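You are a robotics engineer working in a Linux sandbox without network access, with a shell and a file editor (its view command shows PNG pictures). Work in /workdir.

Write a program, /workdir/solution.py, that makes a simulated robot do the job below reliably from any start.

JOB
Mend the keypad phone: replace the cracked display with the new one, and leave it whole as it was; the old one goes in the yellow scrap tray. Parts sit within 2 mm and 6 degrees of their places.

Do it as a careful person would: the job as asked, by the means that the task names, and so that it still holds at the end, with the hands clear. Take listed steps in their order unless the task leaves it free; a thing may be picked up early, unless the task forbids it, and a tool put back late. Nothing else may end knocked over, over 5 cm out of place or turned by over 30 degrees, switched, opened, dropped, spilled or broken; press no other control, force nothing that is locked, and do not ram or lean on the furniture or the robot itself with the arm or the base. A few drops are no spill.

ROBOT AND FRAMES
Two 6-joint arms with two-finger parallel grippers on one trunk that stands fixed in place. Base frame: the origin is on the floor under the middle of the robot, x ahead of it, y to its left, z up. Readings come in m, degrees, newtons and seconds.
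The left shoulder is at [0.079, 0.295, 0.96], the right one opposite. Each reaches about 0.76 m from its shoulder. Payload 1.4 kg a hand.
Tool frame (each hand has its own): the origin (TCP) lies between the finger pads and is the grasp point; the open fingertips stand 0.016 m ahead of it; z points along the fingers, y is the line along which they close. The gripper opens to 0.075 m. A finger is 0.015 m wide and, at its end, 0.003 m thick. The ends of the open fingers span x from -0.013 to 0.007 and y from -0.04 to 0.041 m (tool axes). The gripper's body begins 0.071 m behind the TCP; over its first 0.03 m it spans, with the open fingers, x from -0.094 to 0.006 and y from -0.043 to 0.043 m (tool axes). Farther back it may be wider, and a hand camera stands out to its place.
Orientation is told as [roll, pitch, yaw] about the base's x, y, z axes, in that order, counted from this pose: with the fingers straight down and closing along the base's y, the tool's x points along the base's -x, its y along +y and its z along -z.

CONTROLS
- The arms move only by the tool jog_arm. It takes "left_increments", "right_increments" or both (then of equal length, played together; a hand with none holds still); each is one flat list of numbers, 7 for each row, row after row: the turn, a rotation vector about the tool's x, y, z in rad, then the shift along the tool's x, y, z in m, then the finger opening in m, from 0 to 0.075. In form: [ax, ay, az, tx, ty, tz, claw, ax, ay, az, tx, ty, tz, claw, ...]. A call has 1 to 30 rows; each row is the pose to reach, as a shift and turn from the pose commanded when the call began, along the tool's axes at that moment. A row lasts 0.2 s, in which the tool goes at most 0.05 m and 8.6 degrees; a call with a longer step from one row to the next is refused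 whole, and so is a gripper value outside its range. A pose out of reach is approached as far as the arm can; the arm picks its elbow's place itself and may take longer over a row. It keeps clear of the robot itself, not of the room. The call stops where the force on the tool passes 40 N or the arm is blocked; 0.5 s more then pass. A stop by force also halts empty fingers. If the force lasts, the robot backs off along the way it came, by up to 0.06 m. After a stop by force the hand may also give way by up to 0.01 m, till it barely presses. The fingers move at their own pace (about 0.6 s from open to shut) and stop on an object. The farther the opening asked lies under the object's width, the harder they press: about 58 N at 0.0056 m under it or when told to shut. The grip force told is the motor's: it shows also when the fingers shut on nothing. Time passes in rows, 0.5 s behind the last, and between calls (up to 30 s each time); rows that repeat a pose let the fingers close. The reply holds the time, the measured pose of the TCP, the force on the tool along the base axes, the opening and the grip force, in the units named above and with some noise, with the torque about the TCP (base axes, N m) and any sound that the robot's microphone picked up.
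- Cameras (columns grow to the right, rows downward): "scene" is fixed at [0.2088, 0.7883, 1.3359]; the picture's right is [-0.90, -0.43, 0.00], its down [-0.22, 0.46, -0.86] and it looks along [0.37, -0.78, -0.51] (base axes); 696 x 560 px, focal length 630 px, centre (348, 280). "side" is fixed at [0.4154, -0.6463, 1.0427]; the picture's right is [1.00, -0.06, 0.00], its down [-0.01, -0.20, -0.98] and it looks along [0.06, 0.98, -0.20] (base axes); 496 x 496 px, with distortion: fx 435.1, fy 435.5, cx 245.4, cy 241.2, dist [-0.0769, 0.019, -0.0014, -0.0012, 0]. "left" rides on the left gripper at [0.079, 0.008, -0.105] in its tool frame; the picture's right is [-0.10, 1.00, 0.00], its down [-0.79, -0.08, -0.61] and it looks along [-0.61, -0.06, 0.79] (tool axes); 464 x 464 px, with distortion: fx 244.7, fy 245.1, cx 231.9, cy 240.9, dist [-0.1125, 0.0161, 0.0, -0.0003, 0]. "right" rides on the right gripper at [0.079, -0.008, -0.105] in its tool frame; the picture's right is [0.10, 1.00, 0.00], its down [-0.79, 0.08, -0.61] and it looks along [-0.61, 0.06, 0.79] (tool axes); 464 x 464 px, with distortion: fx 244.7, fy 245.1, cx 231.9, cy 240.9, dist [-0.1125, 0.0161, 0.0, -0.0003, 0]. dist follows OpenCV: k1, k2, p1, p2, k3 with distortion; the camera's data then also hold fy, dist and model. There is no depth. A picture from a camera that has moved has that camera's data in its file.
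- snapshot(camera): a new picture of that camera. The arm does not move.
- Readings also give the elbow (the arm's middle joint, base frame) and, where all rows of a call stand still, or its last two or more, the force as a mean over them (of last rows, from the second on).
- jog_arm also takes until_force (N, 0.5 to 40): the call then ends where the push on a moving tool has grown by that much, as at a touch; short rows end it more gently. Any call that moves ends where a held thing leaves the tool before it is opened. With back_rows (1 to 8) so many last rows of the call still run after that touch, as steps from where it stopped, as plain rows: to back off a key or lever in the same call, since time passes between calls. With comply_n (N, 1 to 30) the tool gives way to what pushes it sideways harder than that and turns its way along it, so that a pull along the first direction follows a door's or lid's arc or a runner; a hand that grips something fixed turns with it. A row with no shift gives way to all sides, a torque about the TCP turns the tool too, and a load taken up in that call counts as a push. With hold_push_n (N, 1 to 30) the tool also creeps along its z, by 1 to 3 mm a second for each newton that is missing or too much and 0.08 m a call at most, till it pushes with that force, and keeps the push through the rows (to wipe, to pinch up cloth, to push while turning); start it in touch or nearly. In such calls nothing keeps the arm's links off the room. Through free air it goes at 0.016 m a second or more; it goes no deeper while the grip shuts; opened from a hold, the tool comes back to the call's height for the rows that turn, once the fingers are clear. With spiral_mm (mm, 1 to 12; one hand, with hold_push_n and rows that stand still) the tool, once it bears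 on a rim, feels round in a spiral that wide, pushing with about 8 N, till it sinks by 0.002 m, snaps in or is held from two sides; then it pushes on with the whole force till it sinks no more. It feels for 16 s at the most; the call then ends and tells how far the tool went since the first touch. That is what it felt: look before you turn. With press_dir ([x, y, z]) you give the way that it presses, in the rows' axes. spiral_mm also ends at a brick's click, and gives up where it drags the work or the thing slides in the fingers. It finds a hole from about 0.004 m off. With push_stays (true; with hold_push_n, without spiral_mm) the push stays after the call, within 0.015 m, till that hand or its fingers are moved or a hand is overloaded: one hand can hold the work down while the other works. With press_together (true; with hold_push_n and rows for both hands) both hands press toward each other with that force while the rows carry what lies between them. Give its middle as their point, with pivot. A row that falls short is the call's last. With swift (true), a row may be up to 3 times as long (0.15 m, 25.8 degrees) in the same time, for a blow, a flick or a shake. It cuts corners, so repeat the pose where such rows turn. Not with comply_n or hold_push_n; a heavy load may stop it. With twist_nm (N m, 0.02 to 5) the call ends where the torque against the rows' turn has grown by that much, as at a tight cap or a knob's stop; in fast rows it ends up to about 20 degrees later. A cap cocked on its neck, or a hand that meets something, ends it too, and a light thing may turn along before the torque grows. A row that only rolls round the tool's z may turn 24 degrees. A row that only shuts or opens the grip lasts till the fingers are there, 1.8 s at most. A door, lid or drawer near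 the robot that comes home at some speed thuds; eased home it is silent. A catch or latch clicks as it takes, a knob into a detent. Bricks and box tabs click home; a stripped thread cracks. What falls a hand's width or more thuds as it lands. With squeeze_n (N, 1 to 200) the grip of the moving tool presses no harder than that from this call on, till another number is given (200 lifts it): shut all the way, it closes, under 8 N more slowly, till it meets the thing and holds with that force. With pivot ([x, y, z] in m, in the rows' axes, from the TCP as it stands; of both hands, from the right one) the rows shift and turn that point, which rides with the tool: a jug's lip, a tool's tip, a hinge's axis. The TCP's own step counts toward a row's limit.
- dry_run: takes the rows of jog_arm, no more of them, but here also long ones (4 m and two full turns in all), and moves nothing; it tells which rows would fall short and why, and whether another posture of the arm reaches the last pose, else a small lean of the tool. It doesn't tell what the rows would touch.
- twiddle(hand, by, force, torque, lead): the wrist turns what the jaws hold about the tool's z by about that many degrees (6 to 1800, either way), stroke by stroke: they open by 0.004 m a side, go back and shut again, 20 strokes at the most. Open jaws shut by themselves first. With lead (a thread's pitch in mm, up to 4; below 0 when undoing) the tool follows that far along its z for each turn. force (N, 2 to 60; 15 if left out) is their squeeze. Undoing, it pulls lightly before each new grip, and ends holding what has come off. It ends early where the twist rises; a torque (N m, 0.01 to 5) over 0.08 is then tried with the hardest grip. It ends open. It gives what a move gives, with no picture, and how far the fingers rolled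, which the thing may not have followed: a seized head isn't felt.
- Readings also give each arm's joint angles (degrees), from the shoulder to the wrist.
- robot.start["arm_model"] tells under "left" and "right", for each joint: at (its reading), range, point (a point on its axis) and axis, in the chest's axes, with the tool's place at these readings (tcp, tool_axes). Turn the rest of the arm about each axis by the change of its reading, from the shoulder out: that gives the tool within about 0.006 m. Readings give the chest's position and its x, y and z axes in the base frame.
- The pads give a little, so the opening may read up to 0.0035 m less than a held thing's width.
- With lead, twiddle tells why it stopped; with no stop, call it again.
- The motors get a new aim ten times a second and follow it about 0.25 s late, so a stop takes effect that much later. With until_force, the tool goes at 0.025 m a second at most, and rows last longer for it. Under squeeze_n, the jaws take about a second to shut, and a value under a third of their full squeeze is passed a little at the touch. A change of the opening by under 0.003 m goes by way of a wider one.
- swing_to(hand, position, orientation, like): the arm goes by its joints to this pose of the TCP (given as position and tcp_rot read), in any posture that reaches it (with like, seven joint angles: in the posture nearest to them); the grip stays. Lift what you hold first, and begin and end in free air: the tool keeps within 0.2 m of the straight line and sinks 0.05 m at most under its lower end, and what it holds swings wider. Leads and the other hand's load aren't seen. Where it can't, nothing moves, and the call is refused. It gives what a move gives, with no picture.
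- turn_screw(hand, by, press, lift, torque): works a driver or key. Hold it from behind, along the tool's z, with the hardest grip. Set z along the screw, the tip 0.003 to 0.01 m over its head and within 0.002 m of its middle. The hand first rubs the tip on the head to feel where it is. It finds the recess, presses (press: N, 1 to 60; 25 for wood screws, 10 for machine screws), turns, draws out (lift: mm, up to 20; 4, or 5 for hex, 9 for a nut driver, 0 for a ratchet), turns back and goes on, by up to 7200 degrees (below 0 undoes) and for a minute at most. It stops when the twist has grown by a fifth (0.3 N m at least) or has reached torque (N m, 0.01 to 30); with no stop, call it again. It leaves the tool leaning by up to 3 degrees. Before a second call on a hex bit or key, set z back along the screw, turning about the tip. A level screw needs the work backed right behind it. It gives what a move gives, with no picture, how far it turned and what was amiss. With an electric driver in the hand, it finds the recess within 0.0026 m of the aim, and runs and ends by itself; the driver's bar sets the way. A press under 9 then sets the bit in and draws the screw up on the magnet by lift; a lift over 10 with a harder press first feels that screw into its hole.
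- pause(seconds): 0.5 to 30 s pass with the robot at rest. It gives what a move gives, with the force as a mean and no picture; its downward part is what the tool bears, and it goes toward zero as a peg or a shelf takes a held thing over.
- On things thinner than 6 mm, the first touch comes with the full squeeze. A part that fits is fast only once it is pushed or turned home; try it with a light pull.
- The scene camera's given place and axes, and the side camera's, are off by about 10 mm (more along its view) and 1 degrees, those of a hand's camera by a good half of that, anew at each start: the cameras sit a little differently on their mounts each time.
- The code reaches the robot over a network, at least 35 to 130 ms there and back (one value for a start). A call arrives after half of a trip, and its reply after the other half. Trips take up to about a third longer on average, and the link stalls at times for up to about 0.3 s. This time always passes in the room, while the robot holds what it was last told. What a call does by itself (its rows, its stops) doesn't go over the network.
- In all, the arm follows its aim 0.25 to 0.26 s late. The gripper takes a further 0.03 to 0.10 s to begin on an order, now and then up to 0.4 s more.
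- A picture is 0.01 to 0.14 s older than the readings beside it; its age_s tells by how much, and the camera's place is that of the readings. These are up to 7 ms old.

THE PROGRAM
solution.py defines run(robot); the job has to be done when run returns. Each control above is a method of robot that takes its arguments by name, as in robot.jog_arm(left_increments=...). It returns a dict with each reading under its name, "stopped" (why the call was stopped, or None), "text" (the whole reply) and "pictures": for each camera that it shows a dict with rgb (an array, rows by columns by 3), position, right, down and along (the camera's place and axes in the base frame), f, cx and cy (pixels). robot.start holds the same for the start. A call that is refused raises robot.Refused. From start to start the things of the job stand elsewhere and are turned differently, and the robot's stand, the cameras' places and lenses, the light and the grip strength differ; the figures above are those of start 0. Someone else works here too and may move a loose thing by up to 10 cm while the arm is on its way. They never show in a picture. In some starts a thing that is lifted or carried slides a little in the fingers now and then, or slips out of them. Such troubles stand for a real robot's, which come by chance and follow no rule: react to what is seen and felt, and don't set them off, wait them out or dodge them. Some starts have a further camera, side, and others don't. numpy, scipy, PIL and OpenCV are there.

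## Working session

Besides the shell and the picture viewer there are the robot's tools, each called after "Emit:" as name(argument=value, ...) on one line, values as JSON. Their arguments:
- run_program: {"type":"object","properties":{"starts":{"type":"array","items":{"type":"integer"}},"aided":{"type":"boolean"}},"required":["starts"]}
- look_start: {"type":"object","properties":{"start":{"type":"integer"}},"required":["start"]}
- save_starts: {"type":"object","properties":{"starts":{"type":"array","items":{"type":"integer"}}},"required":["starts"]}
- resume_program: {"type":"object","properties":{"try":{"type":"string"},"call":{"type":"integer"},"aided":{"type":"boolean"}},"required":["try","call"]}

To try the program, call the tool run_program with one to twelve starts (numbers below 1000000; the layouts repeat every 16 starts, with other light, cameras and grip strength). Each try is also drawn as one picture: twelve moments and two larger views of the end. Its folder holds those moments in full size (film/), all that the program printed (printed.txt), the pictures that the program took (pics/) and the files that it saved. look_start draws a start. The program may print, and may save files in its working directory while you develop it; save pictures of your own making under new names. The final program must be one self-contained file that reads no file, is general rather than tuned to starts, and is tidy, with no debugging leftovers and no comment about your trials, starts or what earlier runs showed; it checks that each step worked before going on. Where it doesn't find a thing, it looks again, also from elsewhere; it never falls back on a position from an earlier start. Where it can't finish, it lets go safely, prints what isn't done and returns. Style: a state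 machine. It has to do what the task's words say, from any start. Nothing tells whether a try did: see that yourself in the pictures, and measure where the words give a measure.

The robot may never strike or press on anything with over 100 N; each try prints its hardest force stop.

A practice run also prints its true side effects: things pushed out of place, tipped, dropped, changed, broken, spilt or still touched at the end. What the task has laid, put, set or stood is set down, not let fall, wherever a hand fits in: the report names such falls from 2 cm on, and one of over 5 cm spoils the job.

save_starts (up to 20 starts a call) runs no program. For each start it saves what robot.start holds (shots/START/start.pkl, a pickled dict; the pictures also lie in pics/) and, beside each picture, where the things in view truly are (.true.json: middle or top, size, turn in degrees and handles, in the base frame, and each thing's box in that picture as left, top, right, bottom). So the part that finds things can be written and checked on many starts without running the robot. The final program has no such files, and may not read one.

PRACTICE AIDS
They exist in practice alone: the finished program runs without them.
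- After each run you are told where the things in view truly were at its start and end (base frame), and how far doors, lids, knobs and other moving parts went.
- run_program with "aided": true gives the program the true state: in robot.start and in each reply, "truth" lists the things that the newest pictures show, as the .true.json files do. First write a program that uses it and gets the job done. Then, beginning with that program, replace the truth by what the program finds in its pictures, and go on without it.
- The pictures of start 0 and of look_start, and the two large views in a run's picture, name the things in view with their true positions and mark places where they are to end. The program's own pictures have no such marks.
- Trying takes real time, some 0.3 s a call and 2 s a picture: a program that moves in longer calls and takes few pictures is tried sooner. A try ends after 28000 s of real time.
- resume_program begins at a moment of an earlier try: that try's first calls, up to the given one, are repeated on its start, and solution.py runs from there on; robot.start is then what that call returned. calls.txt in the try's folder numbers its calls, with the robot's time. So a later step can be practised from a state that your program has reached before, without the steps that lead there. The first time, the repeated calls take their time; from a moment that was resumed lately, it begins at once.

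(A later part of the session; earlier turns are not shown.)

```bash
cd /workdir && wc -l dev/sol.py && sed -n 1,420p dev/sol.py
```

```text
1234 dev/sol.py
"""Mend the keypad phone: swap its cracked display for the new one.

The cover and the display frame (with the keypad on it) are parked on the ribbed mat, the cracked
display goes into the scrap tray, and the new display, the frame and the cover are snapped in.

Lengths are in mm, angles in degrees, and heights count from the bench. A pose is a 4x4 matrix.
A hand's pose is that of the point between its fingertips, unturned when the fingers point down.
"""
from collections import namedtuple
from functools import lru_cache
from itertools import chain, islice, product

import cv2
import numpy as np
from numpy.linalg import inv, norm
from scipy.spatial.transform import Rotation

BENCH = 740.0  # nominal height above the floor; each close look measures it anew


# ---------------------------------------------------------------- poses

def rotation(vector):
    return cv2.Rodrigues(np.radians(np.asarray(vector, float)))[0]


def rigid(turn, place):
    result = np.eye(4)
    result[:3, :3], result[:3, 3] = turn, place
    return result


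def pose(x=0.0, y=0.0, z=0.0, yaw=0.0, pitch=0.0, roll=0.0):
    return rigid(rotation([0, 0, yaw]) @ rotation([0, pitch, 0]) @ rotation([roll, 0, 0]), (x, y, z))


def twist(vector):
    """The pose of a shift (first three numbers) and a rotation vector (last three)."""
    return rigid(rotation(vector[3:]), vector[:3])


def untwist(frame):
    return np.r_[frame[:3, 3], np.degrees(Rotation.from_matrix(frame[:3, :3]).as_rotvec())]


def apply(frame, points):
    return np.asarray(points, float) @ frame[:3, :3].T + frame[:3, 3]


def line(start, goal, stride, least=1):
    """Poses from start to goal, at most stride and 5 degrees apart."""
    step = untwist(inv(start) @ goal)
    count = int(max(least, np.ceil(norm(step[:3]) / stride), np.ceil(norm(step[3:]) / 5)))
    return [start @ twist(step * (i + 1) / count) for i in range(count)]


def yaw_of(frame):
    return np.degrees(np.arctan2(frame[1, 0], frame[0, 0]))


def levelled(frame):
    return pose(*frame[:3, 3], yaw_of(frame))


def heights(*levels):
    return [pose(z=level) for level in levels]


def raised(frame, height):
    return pose(z=height) @ frame


def apart(one, other):
    """Level distance between two poses."""
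    return norm(one[:2, 3] - other[:2, 3])


def from_base(position):
    return 1000 * np.asarray(position, float) - (0, 0, BENCH)


# ---------------------------------------------------------------- what the things look like

# Weights on red, green and blue that grow across an edge, going into the thing.
LIGHT, DARK, RED, GREEN, YELLOW, SLATE = range(6)
COLOURS = np.array([[1 / 3, 1 / 3, 1 / 3], [-1 / 3, -1 / 3, -1 / 3], [1, -.5, -.5],
                    [-.75, 1, -.25], [.5, .5, -1], [-2.05, -.05, 1.95]], np.float32)
UNSEEN = np.nan


def rectangle(x0, x1, y0, y1, radius=0.0):
    """A closed line, counter-clockwise. With a radius, every fourth piece is a straight side."""
    if not radius:
        return [(x0, y0), (x1, y0), (x1, y1), (x0, y1), (x0, y0)]
    centres = rectangle(x0 + radius, x1 - radius, y0 + radius, y1 - radius)[1:]
    points = [(x + radius * np.cos(a), y + radius * np.sin(a)) for k, (x, y) in enumerate(centres)
              for a in np.linspace(k - 1, k, 4) * np.pi / 2]
    return points[-1:] + points


def circle(x, y, radius):
    return [(x + radius * np.cos(a), y + radius * np.sin(a)) for a in np.linspace(0, 2 * np.pi, 13)]


def box(length, width, top, x=0.0, y=0.0, foot=0.0):
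    """The ranges of x, y and z."""
    return np.array([(x - length / 2, x + length / 2), (y - width / 2, y + width / 2), (foot, top)])


def grid(length, width, step=5.0):
    """Points all over a level rectangle about the origin."""
    xs, ys = (np.linspace(-side / 2, side / 2, int(side / step) + 2) for side in (length, width))
    return np.array(list(product(xs, ys, [0])))


def edge(corners, top, colour, foot=None, step=3.0, margin=1.5, without=()):
    """Points along a line with the thing on its left: x, y, top, foot, tangent and colour.

    Where the wall under the line faces the camera, the edge shows at the foot of that wall."""
    rows = []
    for k, (a, b) in enumerate(zip(np.array(corners, float), np.array(corners[1:], float))):
        length = norm(b - a)
        count = 0 if k in without else max(1, int((length - 2 * margin) / step) + 1)
        for along in np.linspace(margin, length - margin, count) if count != 1 else [length / 2]:
            rows.append([*(a + (b - a) * along / length), top, top if foot is None else foot,
                         *((b - a) / length), 0, colour])
    return np.reshape(rows, (-1, 8))


class Shape:
    """The edges of a thing, its bounding box, the boxes it is built of, and those that may hide its edges."""

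    def __init__(self, edges, size, boxes=None, blinds=(), contrast=.7, check=None):
        self.edges = np.vstack(edges)
        self.size = np.array(size, float)
        self.boxes = boxes or [box(*size)]
        self.blinds = blinds
        self.contrast = contrast  # the least share of its edges in view that stand out against any ground
        self.check = check  # tells it from things with the same edges
        self.radius = norm(self.edges[:, :2], axis=1).max()
        self.corners = np.array(list(product((-.5, .5), (-.5, .5), (0, 1)))) * self.size

    def outline(self, eye):
        """Places, tangents and colours of the edge points that show from eye."""
        x, y, top, foot, dx, dy = self.edges.T[:6]
        facing = (eye[0] - x) * dy - (eye[1] - y) * dx > np.where(np.isnan(foot), .1 * (eye[2] - top), 0)
        points = np.c_[x, y, np.where(facing, foot, top)]
        shown = ~np.isnan(points[:, 2])
        for blind in self.blinds:
            with np.errstate(all='ignore'):
                cuts = (blind - points[..., None]) / (eye - points)[..., None]
            enter, leave = cuts.min(2).max(1), cuts.max(2).min(1)
            shown &= ~((leave > enter) & (enter > 0))
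        return points[shown], self.edges[shown, 4:7], self.edges[shown, 7].astype(int)

    def rests(self):
        """The ways a fallen thing may lie: flat at some height, or with one side propped up."""
        propped = [pose(z=4 + rise / 2, **{turn: sign * np.degrees(np.arcsin(rise / side))})
                   for rise in (12, 23, 32) for turn, side in zip(('pitch', 'roll'), self.size) for sign in (1, -1)]
        return heights(0, 13, 35, 24) + propped

    def distance(self, point):
        """Level distance of a point, given in the thing's frame, from the bounding box."""
        return norm(np.maximum(np.abs(point[:2]) - self.size[:2] / 2, 0))


def vice_edges():
    x0, x1, side, tab, reach = -92.0, 91.3, 45.0, 11.6, 66.7
    edges = [edge([(tab + 3, -side), (x1, -side), (x1, side), (tab + 3, side)], 9.25, SLATE, UNSEEN, 4, 3),
             edge([(-tab - 3, side), (x0, side), (x0, 12)], 9.25, SLATE, UNSEEN, 4, 3),
             edge([(x0, -12), (x0, -side), (-tab - 3, -side)], 9.25, SLATE, UNSEEN, 4, 3),
             edge([(-58.3, 20.5), (-58.3, -20.5)], 30.5, RED),
             edge(rectangle(-44, 3, -22.3, 22.3), 35, GREEN, without=(1, 3))]
    for sign in (1, -1):
        corners = sign * np.array([(tab, side + 4), (tab, reach), (-tab, reach), (-tab, side + 4)])
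        edges += [edge(corners, 5.15, SLATE, UNSEEN), edge(circle(0, sign * 57.15, 4.85), 8.0, LIGHT)]
    return edges


def cover_edges(base=0.0):
    return [edge(rectangle(-55.6, 56.0, -23.95, 23.95, 7.45), base + 7.8, RED, base + .3, 4, without=(12,)),
            edge(rectangle(12.65, 43.2, -16.65, 16.65)[::-1], base + 9, RED, margin=2),
            edge(rectangle(-43.0, -.5, -16.7, 16.7)[::-1], base + 9, RED, margin=2, without=(2,))]


def frame_edges():
    edges = [edge(rectangle(14.1, 42.5, -15.3, 15.3)[::-1], 5, LIGHT, margin=2),
             edge(rectangle(6, 50.7, -20.3, 20.3), 5, LIGHT, margin=2, without=(3,)),
             edge([(-49.9, 11), (-49.9, -11)], 1, LIGHT)]
    for row, column in product(range(6), (-1, 0, 1)):
        x, y = 7 * row - 39.5, 11 * column
        if row == 4 and column:
            key = rectangle(x - 3.2, x + 3.2, y - 5.15, y + 5.15)
            edges.append(edge(key, 8, GREEN if column > 0 else RED, step=2))
        else:
            outer = np.flatnonzero([column < 0, row == 5, column > 0, row == 0])
            edges.append(edge(rectangle(x - 2.8, x + 2.8, y - 4.8, y + 4.8), 8, LIGHT, None, 5, 2.2, outer))
    return edges


def display_edges():
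    body = [(-17.75, -11), (-17.75, -17.15), (18.55, -17.15), (18.55, 17.15), (-17.75, 17.15), (-17.75, 11)]
    return [edge(body, 4, LIGHT, step=2),
            edge(rectangle(-11.65, 16.5, -15.35, 15.35), 4, DARK, step=2),
            edge(rectangle(-17.75, -13.65, -8.7, 8.7), 4, YELLOW, step=2, without=(3,))]


def mat_edges(length, width):
    return [edge(rectangle(-length / 2, length / 2, -width / 2, width / 2), 2, GREEN, 0, length / 25, 7)]


def tray_edges():
    """A label may cover the middle of a long wall."""
    pieces = [([(-42, -60), (42, -60)], 0, 3.5), ([(50, -53), (50, -39)], 0, 1.5),
              ([(50, -39), (50, 39)], UNSEEN, 4), ([(50, 39), (50, 53)], 0, 1.5)]
    return [edge(sign * np.array(ends), 28, YELLOW, foot, step) for ends, foot, step in pieces for sign in (1, -1)]


def is_cracked(view, frame):
    """Cracks make a bright pattern on the glass of a display, while a glare on whole glass is smooth."""
    points = grid(20, 17, 1.5) + (2, 1.5, 4)
    x, y, grey = *points.T[:2], view.colours(frame, points).mean(1)
    smooth = np.c_[np.ones_like(x), x, y, x * x, x * y, y * y]
    return np.median(np.abs(grey - smooth @ np.linalg.lstsq(smooth, grey, rcond=None)[0])) > 8


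def is_whole(view, frame):
    return not is_cracked(view, frame)


def is_blank(view, frame):
    """The back of a display is plain white."""
    rgb = view.colours(frame, grid(28, 26, 2) + (0, 0, 4))
    white = np.median(rgb)
    return white > 150 and np.mean(np.abs(rgb - white).max(1) < .15 * white) > .8


Rib = namedtuple('Rib', 'y length width top')
RIBS = Rib(-70.3, 35.4, 27.6, 14), Rib(5.2, 83, 25.8, 14), Rib(78.3, 84, 28.2, 18)
VICE_BOXES = [box(184, 90, 9), box(24, 134, 7), box(144, 50, 31), box(112, 45, 35), box(28, 18, 30, -86)]
VICE_BLINDS = [box(106, 42, 34, foot=10), box(13, 50, 29, -65.5, foot=10), box(13, 50, 29, 65.5, foot=10),
               box(14, 18, 30, -93, foot=12), box(176, 88, 7, -2)]
TRAY_BOXES = [box(100, 120, 4), box(6, 120, 28, 47), box(6, 120, 28, -47),
              box(100, 6, 28, 0, 57), box(100, 6, 28, 0, -57)]
VICE = Shape(vice_edges(), (200, 134, 43), VICE_BOXES, VICE_BLINDS)
CLOSED_PHONE = Shape(vice_edges() + cover_edges(33), VICE.size, VICE_BOXES, VICE_BLINDS, contrast=.6)
RIBBED_MAT = Shape(mat_edges(190, 230)
                   + [edge(rectangle(-r.length / 2, r.length / 2, r.y - r.width / 2, r.y + r.width / 2),
                           r.top, LIGHT, step=4) for r in RIBS], (190, 230, 18),
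                   [box(190, 230, 2)] + [box(r.length, r.width, r.top, 0, r.y) for r in RIBS], contrast=.6)
SPARES_MAT = Shape(mat_edges(90, 90), (90, 90, 14), [box(90, 90, 2), box(27, 27, 14)])
TRAY = Shape(tray_edges(), (100, 120, 28), TRAY_BOXES)
COVER = Shape(cover_edges(), (112, 48, 9))
FRAME = Shape(frame_edges(), (100, 40, 8))
OLD_DISPLAY = Shape(display_edges(), (36, 34, 4), contrast=.6, check=is_cracked)
NEW_DISPLAY = Shape(display_edges(), (36, 34, 4), contrast=.6, check=is_whole)
DISPLAY_BACK = Shape([edge(rectangle(-18.15, 18.15, -17.15, 17.15), 4, LIGHT, step=1.5)], (36, 34, 4), check=is_blank)

# The outline of one finger: along the hand's x, outward from the pad, and up from the fingertip.
FINGER = np.array([(-11.2, 13.2, 54.05), (-9.23, 5.71, 30.93), (-6.12, 2.84, .29), (-6.12, 0, .29),
                   (7.29, 0, 1.43), (34.95, 0, 41.92)])
FINGER_ROOT = np.array([(62.7, 0, 82.4), (-12.6, 45, 71.0)])


def fingers(opening):
    rows = []
    for sign in (1, -1):
        corners = (FINGER + (0, opening / 2, 0)) * (1, sign, 1)
        for a, b, count in zip(corners, corners[1:], (12, 12, 1, 6, 14)):
            for along in np.linspace(.12, .88, count) if count > 1 else (.45, .55):
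                point = a + (b - a) * along
                rows.append([*point, point[2], *(sign * (b - a) / norm(b - a)), DARK])
    return Shape([rows], (0, 0, 0), contrast=.6)


# ---------------------------------------------------------------- finding things in pictures

Sighting = namedtuple('Sighting', 'pose matched shown even')  # even: no side of the thing is missing
FLAT = heights(0)


def camera_pose(picture):
    u, _, vt = np.linalg.svd(np.transpose([picture['right'], picture['down'], picture['along']]))
    return rigid(u @ vt, from_base(picture['position']))


def white_balance(picture):
    """Gains that bring the bench and the walls to an even grey."""
    pixels = np.asarray(picture['rgb'], np.float32)[:280].reshape(-1, 3)
    total = pixels.sum(1) + 1
    pale = (total > np.median(total)) & (np.abs(pixels / total[:, None] - 1 / 3).max(1) < .09)
    return 190 / np.median(pixels[pale], 0)


class View:
    """One picture, the pose of its camera, and a mask of what is in the way."""

    def __init__(self, picture, gains):
        self.rgb = np.asarray(picture['rgb'], np.float32) * gains.astype(np.float32)
        self.focal = np.array([picture['f'], picture.get('fy', picture['f'])], float)
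        self.centre = np.array([picture['cx'], picture['cy']], float) - .5
        self.distortion = np.array(picture.get('dist', np.zeros(5)), float)
        self.pose = camera_pose(picture)
        self.mask = np.zeros(self.rgb.shape[:2], np.uint8)

    def project(self, frame, points):
        """Pixels of points given in a frame; those far outside the view land outside the picture."""
        points = apply(inv(self.pose) @ frame, points)
        depth = np.maximum(points[..., 2], norm(points[..., :2], axis=-1) / 2 + 1e-6)
        x, y = points[..., 0] / depth, points[..., 1] / depth
        k1, k2, p1, p2, k3 = self.distortion
        r = x * x + y * y
        gain = 1 + r * (k1 + r * (k2 + r * k3))
        bent = np.stack([x * gain + 2 * p1 * x * y + p2 * (r + 2 * x * x),
                         y * gain + 2 * p2 * x * y + p1 * (r + 2 * y * y)], -1)
        return bent * self.focal + self.centre

    @staticmethod
    def sample(image, pixels, outside=None):
        pixels = pixels.astype(np.float32)
        border = cv2.BORDER_REPLICATE if outside is None else cv2.BORDER_CONSTANT
        return cv2.remap(image, pixels[..., 0], pixels[..., 1], cv2.INTER_LINEAR, None, border, outside or 0)

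    def colours(self, frame, points):
        return self.sample(self.rgb, self.project(frame, points)[None])[0]

    def faces(self, frame):
        """Whether the top of a thing shows; seen edge-on, any shape would fit any line."""
        eye = (inv(frame) @ self.pose)[:3, 3]
        return eye[2] > .25 * norm(eye)

    def masked(self, outlines, border):
        """The mask with these polygons of pixels added, each widened by border."""
        added = np.zeros_like(self.mask)
        for pixels in outlines:
            cv2.fillPoly(added, [np.round(pixels).astype(np.int32)], 255)
        return self.mask | cv2.dilate(added, np.ones((2 * border + 1,) * 2, np.uint8))

    def without(self, things):
        corners = [self.project(thing.pose, thing.shape.corners).astype(np.float32) for thing in things]
        return self.masked([cv2.convexHull(pixels)[:, 0] for pixels in corners], 3)

    def patches(self, colour, height, least, most):
        """Poses at the middles of the patches of a colour whose area, at that height, fits."""
        cell, origin = 4.0, np.array([100.0, -600.0])
        places = np.stack(np.meshgrid(np.arange(180), np.arange(340)), -1) * cell + origin
        pixels = self.project(pose(z=height), np.dstack([places, np.zeros(places.shape[:2])]))
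        rgb = self.sample(self.rgb, pixels, 0)
        strong = rgb @ COLOURS[colour] > {RED: .45, GREEN: .25, YELLOW: .6}[colour] * (rgb.mean(2) + 20)
        if colour == RED:
            strong &= rgb[..., 1] < .62 * rgb[..., 0]
        strong = cv2.morphologyEx(strong.astype(np.uint8), cv2.MORPH_CLOSE, np.ones((5, 5), np.uint8))
        _, _, stats, middles = cv2.connectedComponentsWithStats(strong)
        areas = stats[:, cv2.CC_STAT_AREA] * cell ** 2
        return [pose(*(middles[k] * cell + origin)) for k in np.argsort(-areas)
                if k and least < areas[k] < most][:4]

    def search(self, shape, guess, rest, reach, turn, mask):
        """The likeliest poses within reach and turn of guess, for a thing that has the pose rest on its plane."""
        eye = (inv(guess) @ self.pose)[:3, 3]
        cell = 1.6 * norm(eye) / self.focal[0]
        shifts, rim = int(reach / cell) + 1, int(shape.radius / cell) + 2
        axis = cell * np.arange(-shifts - rim, shifts + rim + 1)
        soft = cv2.GaussianBlur(self.rgb, (0, 0), .8)

        @lru_cache(None)
        def slopes(level, colour):
            pixels = self.project(guess, np.stack(np.meshgrid(axis, axis, [level * cell]), -1)[:, :, 0])
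            down, across = np.gradient(cv2.GaussianBlur(self.sample(soft, pixels) @ COLOURS[colour], (0, 0), .7))
            return (across - 1j * down) * (self.sample(mask, pixels, 255) == 0)

        span, found = 2 * shifts + 1, []
        turns = int(np.ceil(np.radians(turn) * shape.radius / (2 * cell)))
        for yaw in np.linspace(-turn, turn, 2 * turns + 1):
            turned = pose(yaw=yaw) @ rest
            points, tangents, colours = shape.outline(apply(inv(turned), eye))
            points, tangents = apply(turned, points), tangents @ turned[:3, :3].T
            tangents -= (eye - points) * (tangents[:, 2] / (eye - points)[:, 2])[:, None]
            inward = np.exp(1j * np.arctan2(tangents[:, 0], -tangents[:, 1])).astype(np.complex64)
            cells = np.round(points / cell).astype(int) + (rim, rim, 0)
            score = np.zeros((span, span), np.float32)
            for k in range(0, len(points), len(points) // 120 + 1):
                column, row, level = cells[k]
                slope = slopes(level, colours[k])[row:row + span, column:column + span]
                score += np.clip((slope * inward[k]).real, -4, 10)
            row, column = np.unravel_index(score.argmax(), score.shape)
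            found.append((score.max(), guess @ pose((column - shifts) * cell, (row - shifts) * cell) @ turned))
        best = []
        for _, frame in sorted(found, key=lambda item: -item[0]):
            if all(np.abs(apply(frame - other, shape.corners)).max() > 4 * cell for other in best):
                best.append(frame)
            if len(best) == 3:
                break
        return best

    def match(self, shape, frame, span, mask):
        """For each edge point in view: its place, side, normal and pixel, and the picture's edge within span."""
        points, tangents, colours = shape.outline((inv(frame) @ self.pose)[:3, 3])
        pixels = self.project(frame, points)
        shown = self.sample(mask, pixels[None], 255)[0] == 0
        shown &= ((pixels > 3) & (pixels < np.array(mask.shape[::-1]) - 4)).all(1)
        points, tangents, pixels, colours = points[shown], tangents[shown], pixels[shown], colours[shown]
        sides = np.round(np.arctan2(tangents[:, 1], tangents[:, 0]) * 2 / np.pi) % 4
        along = self.project(frame, points + .1 * tangents) - pixels
        along /= norm(along, axis=1, keepdims=True) + 1e-12
        normals = along[:, ::-1] * (1, -1)
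        if not len(points):
            return points, sides, normals, pixels, np.zeros(0)
        steps = np.arange(-span - 1, span + 1.01, .5)
        across = pixels[:, None] + normals[:, None] * steps[:, None]
        rgb = sum(self.sample(self.rgb, across + side * along[:, None]) for side in (-1.5, 0, 1.5)) / 3
        profile = (rgb * COLOURS[colours][:, None]).sum(-1)
        slope, middles = (profile[:, 3:] - profile[:, :-3]) / 1.5, steps[3:] - .75
        peaks = (slope[:, 1:-1] >= slope[:, :-2]) & (slope[:, 1:-1] >= slope[:, 2:]) & (slope[:, 1:-1] > 2.5)
        best = 1 + (peaks * slope[:, 1:-1] * np.exp(-.5 * (middles[1:-1] / span) ** 2)).argmax(1)
        before, peak, after = (slope[np.arange(len(best)), best + k] for k in (-1, 0, 1))
        offsets = middles[best] + .25 * (before - after) / np.minimum(before - 2 * peak + after, -1e-6)
        return points, sides, normals, pixels, np.where(peaks.any(1), offsets, np.inf)

    def fit(self, shape, guess, slack, mask):
```

```bash
cd /workdir && sed -n 420,860p dev/sol.py
```

```text
    def fit(self, shape, guess, slack, mask):
        """Draw the shape onto the picture's edges; slack tells how far each of its six freedoms may go."""
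        change, weight = np.zeros(6), 1 / np.square(slack)
        for span in (5, 4, 3, 2, 2):
            points, _, normals, pixels, offsets = self.match(shape, guess @ twist(change), span, mask)
            hit = np.isfinite(offsets)
            points, normals = points[hit], normals[hit]
            wanted = (pixels[hit] * normals).sum(1) + offsets[hit]
            for _ in range(3):
                errors = np.array([(self.project(guess @ twist(change + step), points) * normals).sum(1) - wanted
                                   for step in .01 * np.eye(7, 6, -1)])
                slopes = (errors[1:] - errors[0]) / .01
                trusted = slopes / (1 + (errors[0] / max(.6, span / 5)) ** 2)
                change -= np.linalg.solve(trusted @ slopes.T + np.diag(weight), trusted @ errors[0] + weight * change)
        _, sides, _, _, offsets = self.match(shape, guess @ twist(change), 2, mask)
        hit = np.abs(offsets) < .8
        even = all(side.size < 8 or side.mean() > .3 for side in (hit[sides == k] for k in range(4)))
        return Sighting(guess @ twist(change), int(hit.sum()), hit.size, even)

    def locate(self, shape, guess, slack, reach, turn, rests=FLAT, mask=None, allow=None, share=.2, sure=.85):
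        """The pose of the shape near guess, or None where not even that share of its edges is found.

        The search goes from rest to rest, and ends once the share sure of the edges in view fits."""
        mask = self.mask if mask is None else mask
        searches = (self.search(shape, guess, rest, reach, turn, mask) for rest in rests)
        good = []
        for starts in chain([[guess]], searches):
            good += [s for s in (self.fit(shape, start, slack, mask) for start in starts)
                     if s.even and s.matched > max(shape.contrast * s.shown, share * len(shape.edges))
                     and self.faces(s.pose) and (shape.check is None or shape.check(self, s.pose))
                     and (allow is None or allow(s.pose))]
            good.sort(key=lambda s: s.shown - 3 * s.matched)
            if good and good[0].matched > sure * good[0].shown:
                break
        return good[0].pose if good else None


# ---------------------------------------------------------------- the robot

TOOL = rigid(np.diag([-1, 1, -1]), (0, 0, 15))  # the TCP in the frame of the fingertips
JOINTS = [0, 1, 3, 4, 5, 6]  # the readings that belong to real joints
UPRIGHT = np.array([0, 1, 1, 1, 0, 0], bool)  # the joints that move the hand in the arm's plane
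FRICTION = np.array([.22, .6, .35, .4, .35, .35])  # by how much a moving joint trails its aim
STIFFNESS = np.array([1.4, 1.4, 1.4, .17, .17, .17])  # N m for each degree that it trails

# A stretched arm sags and shakes, and a leaning hand brings its camera down to the bench.
Margin = namedtuple('Margin', 'elbow spare lean')  # least bend, least way to a joint's stop, most lean
MOST_ROLL = 58  # the hand is slim at its sides
MARGINS = AMPLE, FAIR, BARE = Margin(52, 8, 33), Margin(44, 5, 36), Margin(36, 3, 38)


class Setback(Exception):
    """A move did not go as meant."""


class Link:
    """Passes calls to the robot and counts the catches that snap shut, less those that pop open."""

    def __init__(self, robot):
        self.robot, self.catches = robot, 0
        self.gains = {name: white_balance(picture) for name, picture in robot.start['pictures'].items()}

    def call(self, name, **arguments):
        reply = getattr(self.robot, name)(**arguments)
        for text in reply['text'].splitlines():
            if text.startswith('heard'):
                self.catches += text.count('snap') - text.count('pop')
        return reply

    def picture(self, camera):
        return self.call('snapshot', camera=camera)['pictures'][camera]


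class Arm:
    """Kinematics, from the arm model that the robot tells."""

    def __init__(self, start, side):
        model = start['arm_model'][side]
        chest = rigid(np.transpose(start['chest axes']), from_base(start['chest position']))
        self.zero = np.array(model['at'], float)[JOINTS]
        self.limits = np.array(model['range'], float)[JOINTS].T
        self.points = apply(chest, 1000 * np.array(model['point'])[JOINTS])
        self.axes = np.array(model['axis'])[JOINTS] @ chest[:3, :3].T
        self.axes /= norm(self.axes, axis=1, keepdims=True)
        tip = chest @ rigid(np.transpose(model['tool_axes']), 1000 * np.array(model['tcp'])) @ inv(TOOL)
        self.tip = twist(untwist(tip))

    def forward(self, joints):
        """The hand's pose, and its motion for one degree of each joint."""
        frame, points, axes = np.eye(4), [], []
        for point, axis, angle in zip(self.points, self.axes, joints - self.zero):
            points.append(apply(frame, point))
            axes.append(frame[:3, :3] @ axis)
            turn = rotation(axis * angle)
            frame = frame @ rigid(turn, point - turn @ point)
        frame = frame @ self.tip
        return frame, np.c_[np.radians(np.cross(axes, frame[:3, 3] - points)), axes].T

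    def inverse(self, goal, joints):
        """The joint angles for a pose, or None where it is out of reach."""
        scale = np.array([1, 1, 1, 5, 5, 5])
        for _ in range(30):
            frame, motion = self.forward(joints)
            error = scale * untwist(rigid(goal[:3, :3] @ frame[:3, :3].T, (goal - frame)[:3, 3]))
            if norm(error) < .005:
                return joints
            motion = motion * scale[:, None]
            step = np.linalg.solve(motion.T @ motion + .02 * np.eye(6), motion.T @ error)
            joints = np.clip(joints + step * min(1, 20 / np.abs(step).max()), *self.limits)
        return None


class Hand:
    """One arm with its gripper and camera. Its readings are corrected by what the camera sees."""

    def __init__(self, link, side):
        self.link, self.side = link, side
        start = link.robot.start
        self.arm = Arm(start, side)
        self.home = pose(270, 370 if side == 'left' else -320, 200)
        self.lean, self.rise = np.eye(3), 0.0  # corrections; the lean turns with the arm about its shoulder
        self.read(start)
        self.aim, self.opening, self.holding = self.reading, 75.0, None
        view = View(start['pictures'][side], link.gains[side])
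        self.nominal_mount = inv(self.reading) @ view.pose
        slack = (10, 10, 10, .6, .6, .6)
        tips = view.locate(fingers(self.width), self.reading, slack, 24, 0, heights(*range(-24, 25, 8)), sure=1)
        self.mount = self.nominal_mount if tips is None else inv(tips) @ view.pose

    def read(self, reply):
        self.angles = reply[self.side + '_joint angles']
        self.width = 1000 * reply[self.side + '_width']
        turn = Rotation.from_euler('xyz', reply[self.side + '_tcp_rot'], degrees=True).as_matrix()
        self.reading = rigid(turn, from_base(reply[self.side + '_position'])) @ pose(z=-TOOL[2, 3])

    def bearing(self, frame):
        """The turn about the vertical with which the arm points at a pose."""
        x, y = frame[:2, 3] - self.arm.points[0, :2]
        return rotation([0, 0, np.degrees(np.arctan2(y, x))])

    def corrected(self, frame, lean, rise):
        bearing = self.bearing(frame)
        return rigid(bearing @ lean @ bearing.T @ frame[:3, :3], frame[:3, 3] + (0, 0, rise))

    @property
    def pose(self):
        return self.corrected(self.reading, self.lean, self.rise)

    @property
    def joints(self):
        near = np.array(self.angles, float)[JOINTS]
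        exact = self.arm.inverse(self.reading, near)
        return near if exact is None else exact

    def solve(self, goal, near):
        return self.arm.inverse(self.corrected(goal, self.lean.T, -self.rise), near)

    def reaches(self, goal, margin=AMPLE):
        pitch, roll = np.degrees(np.abs([np.arctan2(goal[2, 0], goal[2, 2]), np.arcsin(goal[2, 1])]))
        joints = self.solve(goal, self.arm.zero) if pitch < margin.lean and roll < MOST_ROLL else None
        return joints is not None and joints[2] > margin.elbow and np.abs(joints - self.arm.limits).min() > margin.spare

    def view(self, picture=None):
        picture = picture or self.link.picture(self.side)
        view = View(picture, self.link.gains[self.side])
        self.reading = view.pose @ inv(self.nominal_mount)
        view.pose = self.pose @ self.mount
        finger = np.r_[FINGER, FINGER_ROOT] + (0, self.width / 2, 0)
        outlines = [view.project(self.pose, finger * (1, sign, 1)) for sign in (1, -1)]
        view.mask = view.masked(outlines, 1)
        view.mask[int(min(outline[-2, 1] for outline in outlines)):] = 255
        return view

    def level(self, view, seen):
        """Correct the hand's height and lean by a thing that lies flat on the bench; give its true pose."""
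        relative, upward = inv(self.pose) @ seen, self.bearing(self.pose).T @ seen[:3, 2]
        self.lean = rotation(np.degrees(np.cross(upward, (0, 0, 1)))) @ self.lean
        self.rise -= (self.pose @ relative)[2, 3]
        view.pose = self.pose @ self.mount
        return levelled(self.pose @ relative)

    def anchor_aim(self):
        """Tell the arm to go where it stands, since a stop or a release may shift its aim unseen."""
        self.aim = self.reading
        turn = Rotation.from_matrix(self.aim[:3, :3]).as_euler('xyz', degrees=True)
        place = ((self.aim @ TOOL)[:3, 3] + (0, 0, BENCH)) / 1000
        try:
            self.read(self.link.call('swing_to', hand=self.side, position=place.tolist(),
                                     orientation=turn.tolist(), like=list(self.angles)))
        except self.link.robot.Refused:
            pass

    def send(self, aims, **options):
        """Play these aims, one a row."""
        aims = [aim for start, goal in zip([self.aim] + aims, aims) for aim in line(start, goal, 35)]
        for first in range(0, len(aims), 30):
            rows, batch = [], aims[first:first + 30]
            for aim in batch:
                step = untwist(inv(self.aim @ TOOL) @ aim @ TOOL)
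                rows += [*np.radians(step[3:]), *(step[:3] / 1000), self.opening / 1000]
            reply = self.link.call('jog_arm', **{self.side + '_increments': [float(v) for v in rows]}, **options)
            self.read(reply)
            self.aim = batch[-1]
            if reply['stopped']:
                self.anchor_aim()
                raise Setback(f'the arm stopped: {reply["stopped"]}')
            if self.holding and abs(self.width - self.holding.hold.width) > 3.5:
                raise Setback(f'the {self.holding.name} left the fingers')

    def follow(self, path, fine=False):
        """Go through these poses, each joint's aim leading by as much as friction holds it back.

        In a fine move the sideways joints get there early and are shaken free of their friction."""
        joints = [self.joints]
        for goal in path:
            joints.append(self.solve(goal, joints[-1]))
            if joints[-1] is None:
                raise Setback('a pose is out of reach')
        joints, count = np.array(joints), len(path)
        aims = joints[1:] + FRICTION * np.clip(np.diff(joints, axis=0) * count / .25, -1, 1)
        if fine:
            rows = np.arange(1, count + 1)
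            shake = (-1.0) ** rows * (1.7 - 1.3 * rows / count) * (rows < count)
            aims = np.where(UPRIGHT, aims, joints[np.minimum(2 * rows, count)] + np.outer(shake, FRICTION))
        self.send([self.arm.forward(aim)[0] for aim in aims])

    def move(self, goal, stride=12):
        self.follow(line(self.pose, goal, stride))

    def creep(self, goal):
        self.follow(line(self.pose, goal, max(1.5, norm((goal - self.pose)[:3, 3]) / 16), 7), fine=True)

    def nudge(self, height):
        self.send(line(self.aim, raised(self.aim, height), 2, 2))

    def press(self, force, wiggle=0.0):
        """Push straight down with this force, and circle the aim by wiggle."""
        joints = self.joints
        torques = -force * np.degrees(self.arm.forward(joints)[1][2]) / 1000
        aim = self.arm.forward(joints + torques / STIFFNESS)[0]
        circling = [pose(wiggle * np.cos(a), wiggle * np.sin(a)) @ aim for a in np.arange(8) * np.pi / 2]
        self.send(line(self.aim, aim, 4) + (circling + [aim] if wiggle else []))

    def relax(self):
        self.press(-.5)

    def touch_down(self):
        """Sink with a light push until something bears the hand, and rest there."""
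        for _ in range(20):
            height = self.pose[2, 3]
            self.press(5)
            if self.pose[2, 3] > height - 1.5:
                break
        self.relax()

    def grip(self, opening, squeeze=None):
        self.opening = opening
        self.send([self.aim] * 2, **({'squeeze_n': squeeze} if squeeze else {}))

    def still_holds(self):
        """Shut the fingers again, since a stop may have halted them, and see whether they meet the part."""
        try:
            self.grip(self.opening)
        except Setback:
            return False
        return True


# ---------------------------------------------------------------- the things on the bench

class Fixture:
    """A thing that lies flat on the bench. It is spotted by a patch: colour, height and range of area."""

    def __init__(self, name, shape, patch):
        self.name, self.shape, self.patch, self.pose = name, shape, patch, None

    def distance(self, frame):
        return self.shape.distance((inv(self.pose) @ frame)[:3, 3])


# A way to hold a part: where along it and how turned, the least, best and most height of the fingertips
# above its bottom, and the fingers' opening when they come, hold and leave, and as it is asked of them.
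Hold = namedtuple('Hold', 'x turn least depth most coming width leaving asked')
COVER_HOLDS = Hold(0, 0, .8, 4.2, 6.3, 66, 47.2, 66, 35), Hold(27, 0, 0, 4, 6.3, 15, 27, 15, 33)
FRAME_HOLDS = Hold(18, 0, 0, 3, 4, 53, 39.1, 53, 27), Hold(27, 0, -3, 1.5, 3.5, 14, 25, 14, 31)
CROSSWISE = Hold(0, 90, -3, 1.5, 3, 44, 35, 42, 23)
OLD_HOLDS = Hold(0, 0, -3, 1.7, 3, 42, 33, 39, 21), CROSSWISE
NEW_HOLDS = Hold(0, 0, .3, 2.1, 3.1, 42, 33, 39, 21), CROSSWISE


class Part:
    """A part of the phone. Its place is kept relative to the fixture or the hand that bears it.

    Only its first hold will do in the phone; the other, in its window or crosswise, is for tight places."""

    def __init__(self, name, sides, holds, seat, squeeze, clear):
        self.name, self.sides, self.holds = name, sides, holds
        self.shape, self.hold = sides[0], holds[0]
        self.seat = seat  # its pose in the vice
        self.squeeze = squeeze
        self.clear = clear  # the height above its seat from which on nothing touches it
        self.base, self.offset, self.fast = None, np.eye(4), False

    @property
    def pose(self):
        return self.base.pose @ self.offset

    def put(self, base, frame):
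        self.base, self.offset, self.fast = base, inv(base.pose) @ frame, False

    def fasten(self, vice):
        self.base, self.offset, self.fast = vice, self.seat, True


def grip_pose(hold, tilt=0, turn=0):
    """The hand's pose in the part's frame, with the fingers tilted forward."""
    return pose(hold.x, 0, hold.depth + 6.7 * abs(np.sin(np.radians(tilt))), hold.turn + turn, -tilt)


# ---------------------------------------------------------------- the job

Step = namedtuple('Step', 'part fixture')
Choice = namedtuple('Choice', 'tilt hand grip')

HIGH, LOW = 63, 48  # heights of the fingertips on their way: over the phone, and elsewhere
TILTS = (0, 4, 8, 12, 16, 20, 24, 28, -10, -20, -30)
PUSHES = (6, 9, 12)  # rising forces with which a part is pushed home
MOST_TRIES = 14  # for each step
NEAR = (6, 6, 4, 1.5, 1.5, 4)  # slack of a fit: a fixture seen from close by
FAR = (20, 20, 15, 3, 3, 6)  # a fixture seen from afar
LYING = (6, 6, 3, 2, 2, 6)  # a part that lies where it was put
PINCHED = (4, 4, 3, .7, .7, 4)  # such a part, when the fingers have just shut on it
FALLEN = (8, 8, 10, 12, 12, 8)  # a part that may lie anyhow
HELD = (4, 1, 3, 1, 5, 2)  # a part between the fingers
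CLOSE_AREAS = [(8, 3, heights(0, 5, -5))]  # reach, turn and heights of the search for a fixture
WIDE_AREAS = [(35, 10, heights(0, 7, -7, 14, -14, 21, -21)), (120, 35, heights(0, 10, -10))]


class Job:
    """The state machine. Each state is a method that returns the next state, or None at the end."""

    def __init__(self, robot):
        self.link = Link(robot)
        self.hands = [Hand(self.link, 'left'), Hand(self.link, 'right')]
        self.hand = self.hands[0]
        self.vice = Fixture('phone', CLOSED_PHONE, (RED, 40, 1500, 11000))
        self.mat = Fixture('ribbed mat', RIBBED_MAT, (GREEN, 2, 12000, 60000))
        self.spares = Fixture('spares mat', SPARES_MAT, (GREEN, 2, 2500, 11000))
        self.tray = Fixture('scrap tray', TRAY, (YELLOW, 14, 3000, 24000))
        self.fixtures = [self.vice, self.mat, self.spares, self.tray]
        self.cover = Part('cover', [COVER], COVER_HOLDS, pose(0, 0, 33), 45, 11)
        self.frame = Part('display frame', [FRAME], FRAME_HOLDS, pose(0, 0, 35), 35, 6)
        self.old = Part('cracked display', [OLD_DISPLAY, DISPLAY_BACK], OLD_HOLDS, pose(26, 0, 35), 25, 4)
        self.new = Part('new display', [NEW_DISPLAY, DISPLAY_BACK], NEW_HOLDS, pose(26, 0, 35), 25, 4)
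        self.parts = [self.cover, self.frame, self.old, self.new]
        self.steps = [Step(self.cover, self.mat), Step(self.frame, self.mat), Step(self.old, self.tray),
                      Step(self.new, self.vice), Step(self.frame, self.vice), Step(self.cover, self.vice)]
        self.tries = 0
        self.misses = []  # the holds that failed on the part where it lies now
        self.grip = None  # the hand's planned pose in the frame of the part
        self.margins = MARGINS  # those that are good enough for putting the part down
        self.stopover = None  # a free place beside a fixture, where one grip cannot do the whole way

    def run(self):
        state = self.survey
        while state:
            try:
                state = state()
            except (Setback, self.link.robot.Refused) as setback:
                print(f'Setback: {setback}.')
                self.tries += 1
                state = None if state == self.finish else self.recover if self.tries < MOST_TRIES else self.finish
        for step in self.steps:
            print(f'Not done: the {step.part.name} is not put in its place on the {step.fixture.name}.')

    @property
    def part(self):
        return self.steps[0].part

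    # ---- seeing

    def placed_parts(self):
        return [part for part in self.parts if part.base]

    def loose_parts(self):
        """Those that lie about, other than the one in turn."""
        return [part for part in self.placed_parts() if part is not self.part and not part.fast]

    def extent(self):
        """The nearest and the farthest x of the things on the bench."""
        xs = [apply(fixture.pose, fixture.shape.corners)[:, 0] for fixture in self.fixtures]
        return np.min(xs), np.max(xs)

    def gap(self, points):
        """The least height of these points over the bench and all that is on it, save the part in turn."""
        gaps = [points[:, 2]]
        for thing in self.fixtures + [part for part in self.placed_parts() if part is not self.part]:
            x, y, z = apply(inv(thing.pose), points).T
            gaps += [z[(x0 < x) & (x < x1) & (y0 < y) & (y < y1)] - top
                     for (x0, x1), (y0, y1), (_, top) in thing.shape.boxes]
        return np.concatenate(gaps).min()

    def nearest_fixture(self, frame):
        return min(self.fixtures, key=lambda fixture: fixture.distance(frame))

    def spot(self, view, fixture):
        """Look for a fixture all over the picture."""
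        mask = view.without([self.hand.holding] if self.hand.holding else [])
        for guess in view.patches(*fixture.patch):
            seen = view.locate(fixture.shape, guess, FAR, fixture.shape.radius / 2, 90, mask=mask, share=.4, sure=1)
            if seen is not None:
                eye, ray = view.pose[:3, 3], (seen - view.pose)[:3, 3]
                fixture.pose = pose(*(eye - ray * eye[2] / ray[2]), yaw_of(seen))
                return True
        return False

    def wide_views(self):
        """Views of the whole bench, each from another place."""
        for camera in ('scene', 'side'):
            if camera in self.link.gains:
                yield View(self.link.picture(camera), self.link.gains[camera])
        for y in (150, 330, -30, -200):
            outlook = pose(370, y, 180)
            hands = [self.hand] if self.hand.holding else self.hands
            hand = next((hand for hand in hands if hand.reaches(outlook)), None)
            if hand:
                self.use(hand)
                self.travel(outlook)
                yield hand.view()

    def look(self, widely=False):
        """Take a picture with the working hand, and find the held part and the nearest fixture in it."""
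        hand = self.hand
        view = hand.view()
        if hand.holding:
            self.see_held(view, hand.holding)
        fixture = self.nearest_fixture(hand.pose)
        mask = view.without(self.placed_parts())
        for area in WIDE_AREAS if widely else CLOSE_AREAS:
            seen = view.locate(fixture.shape, fixture.pose, NEAR, *area, mask=mask)
            if seen is not None:
```

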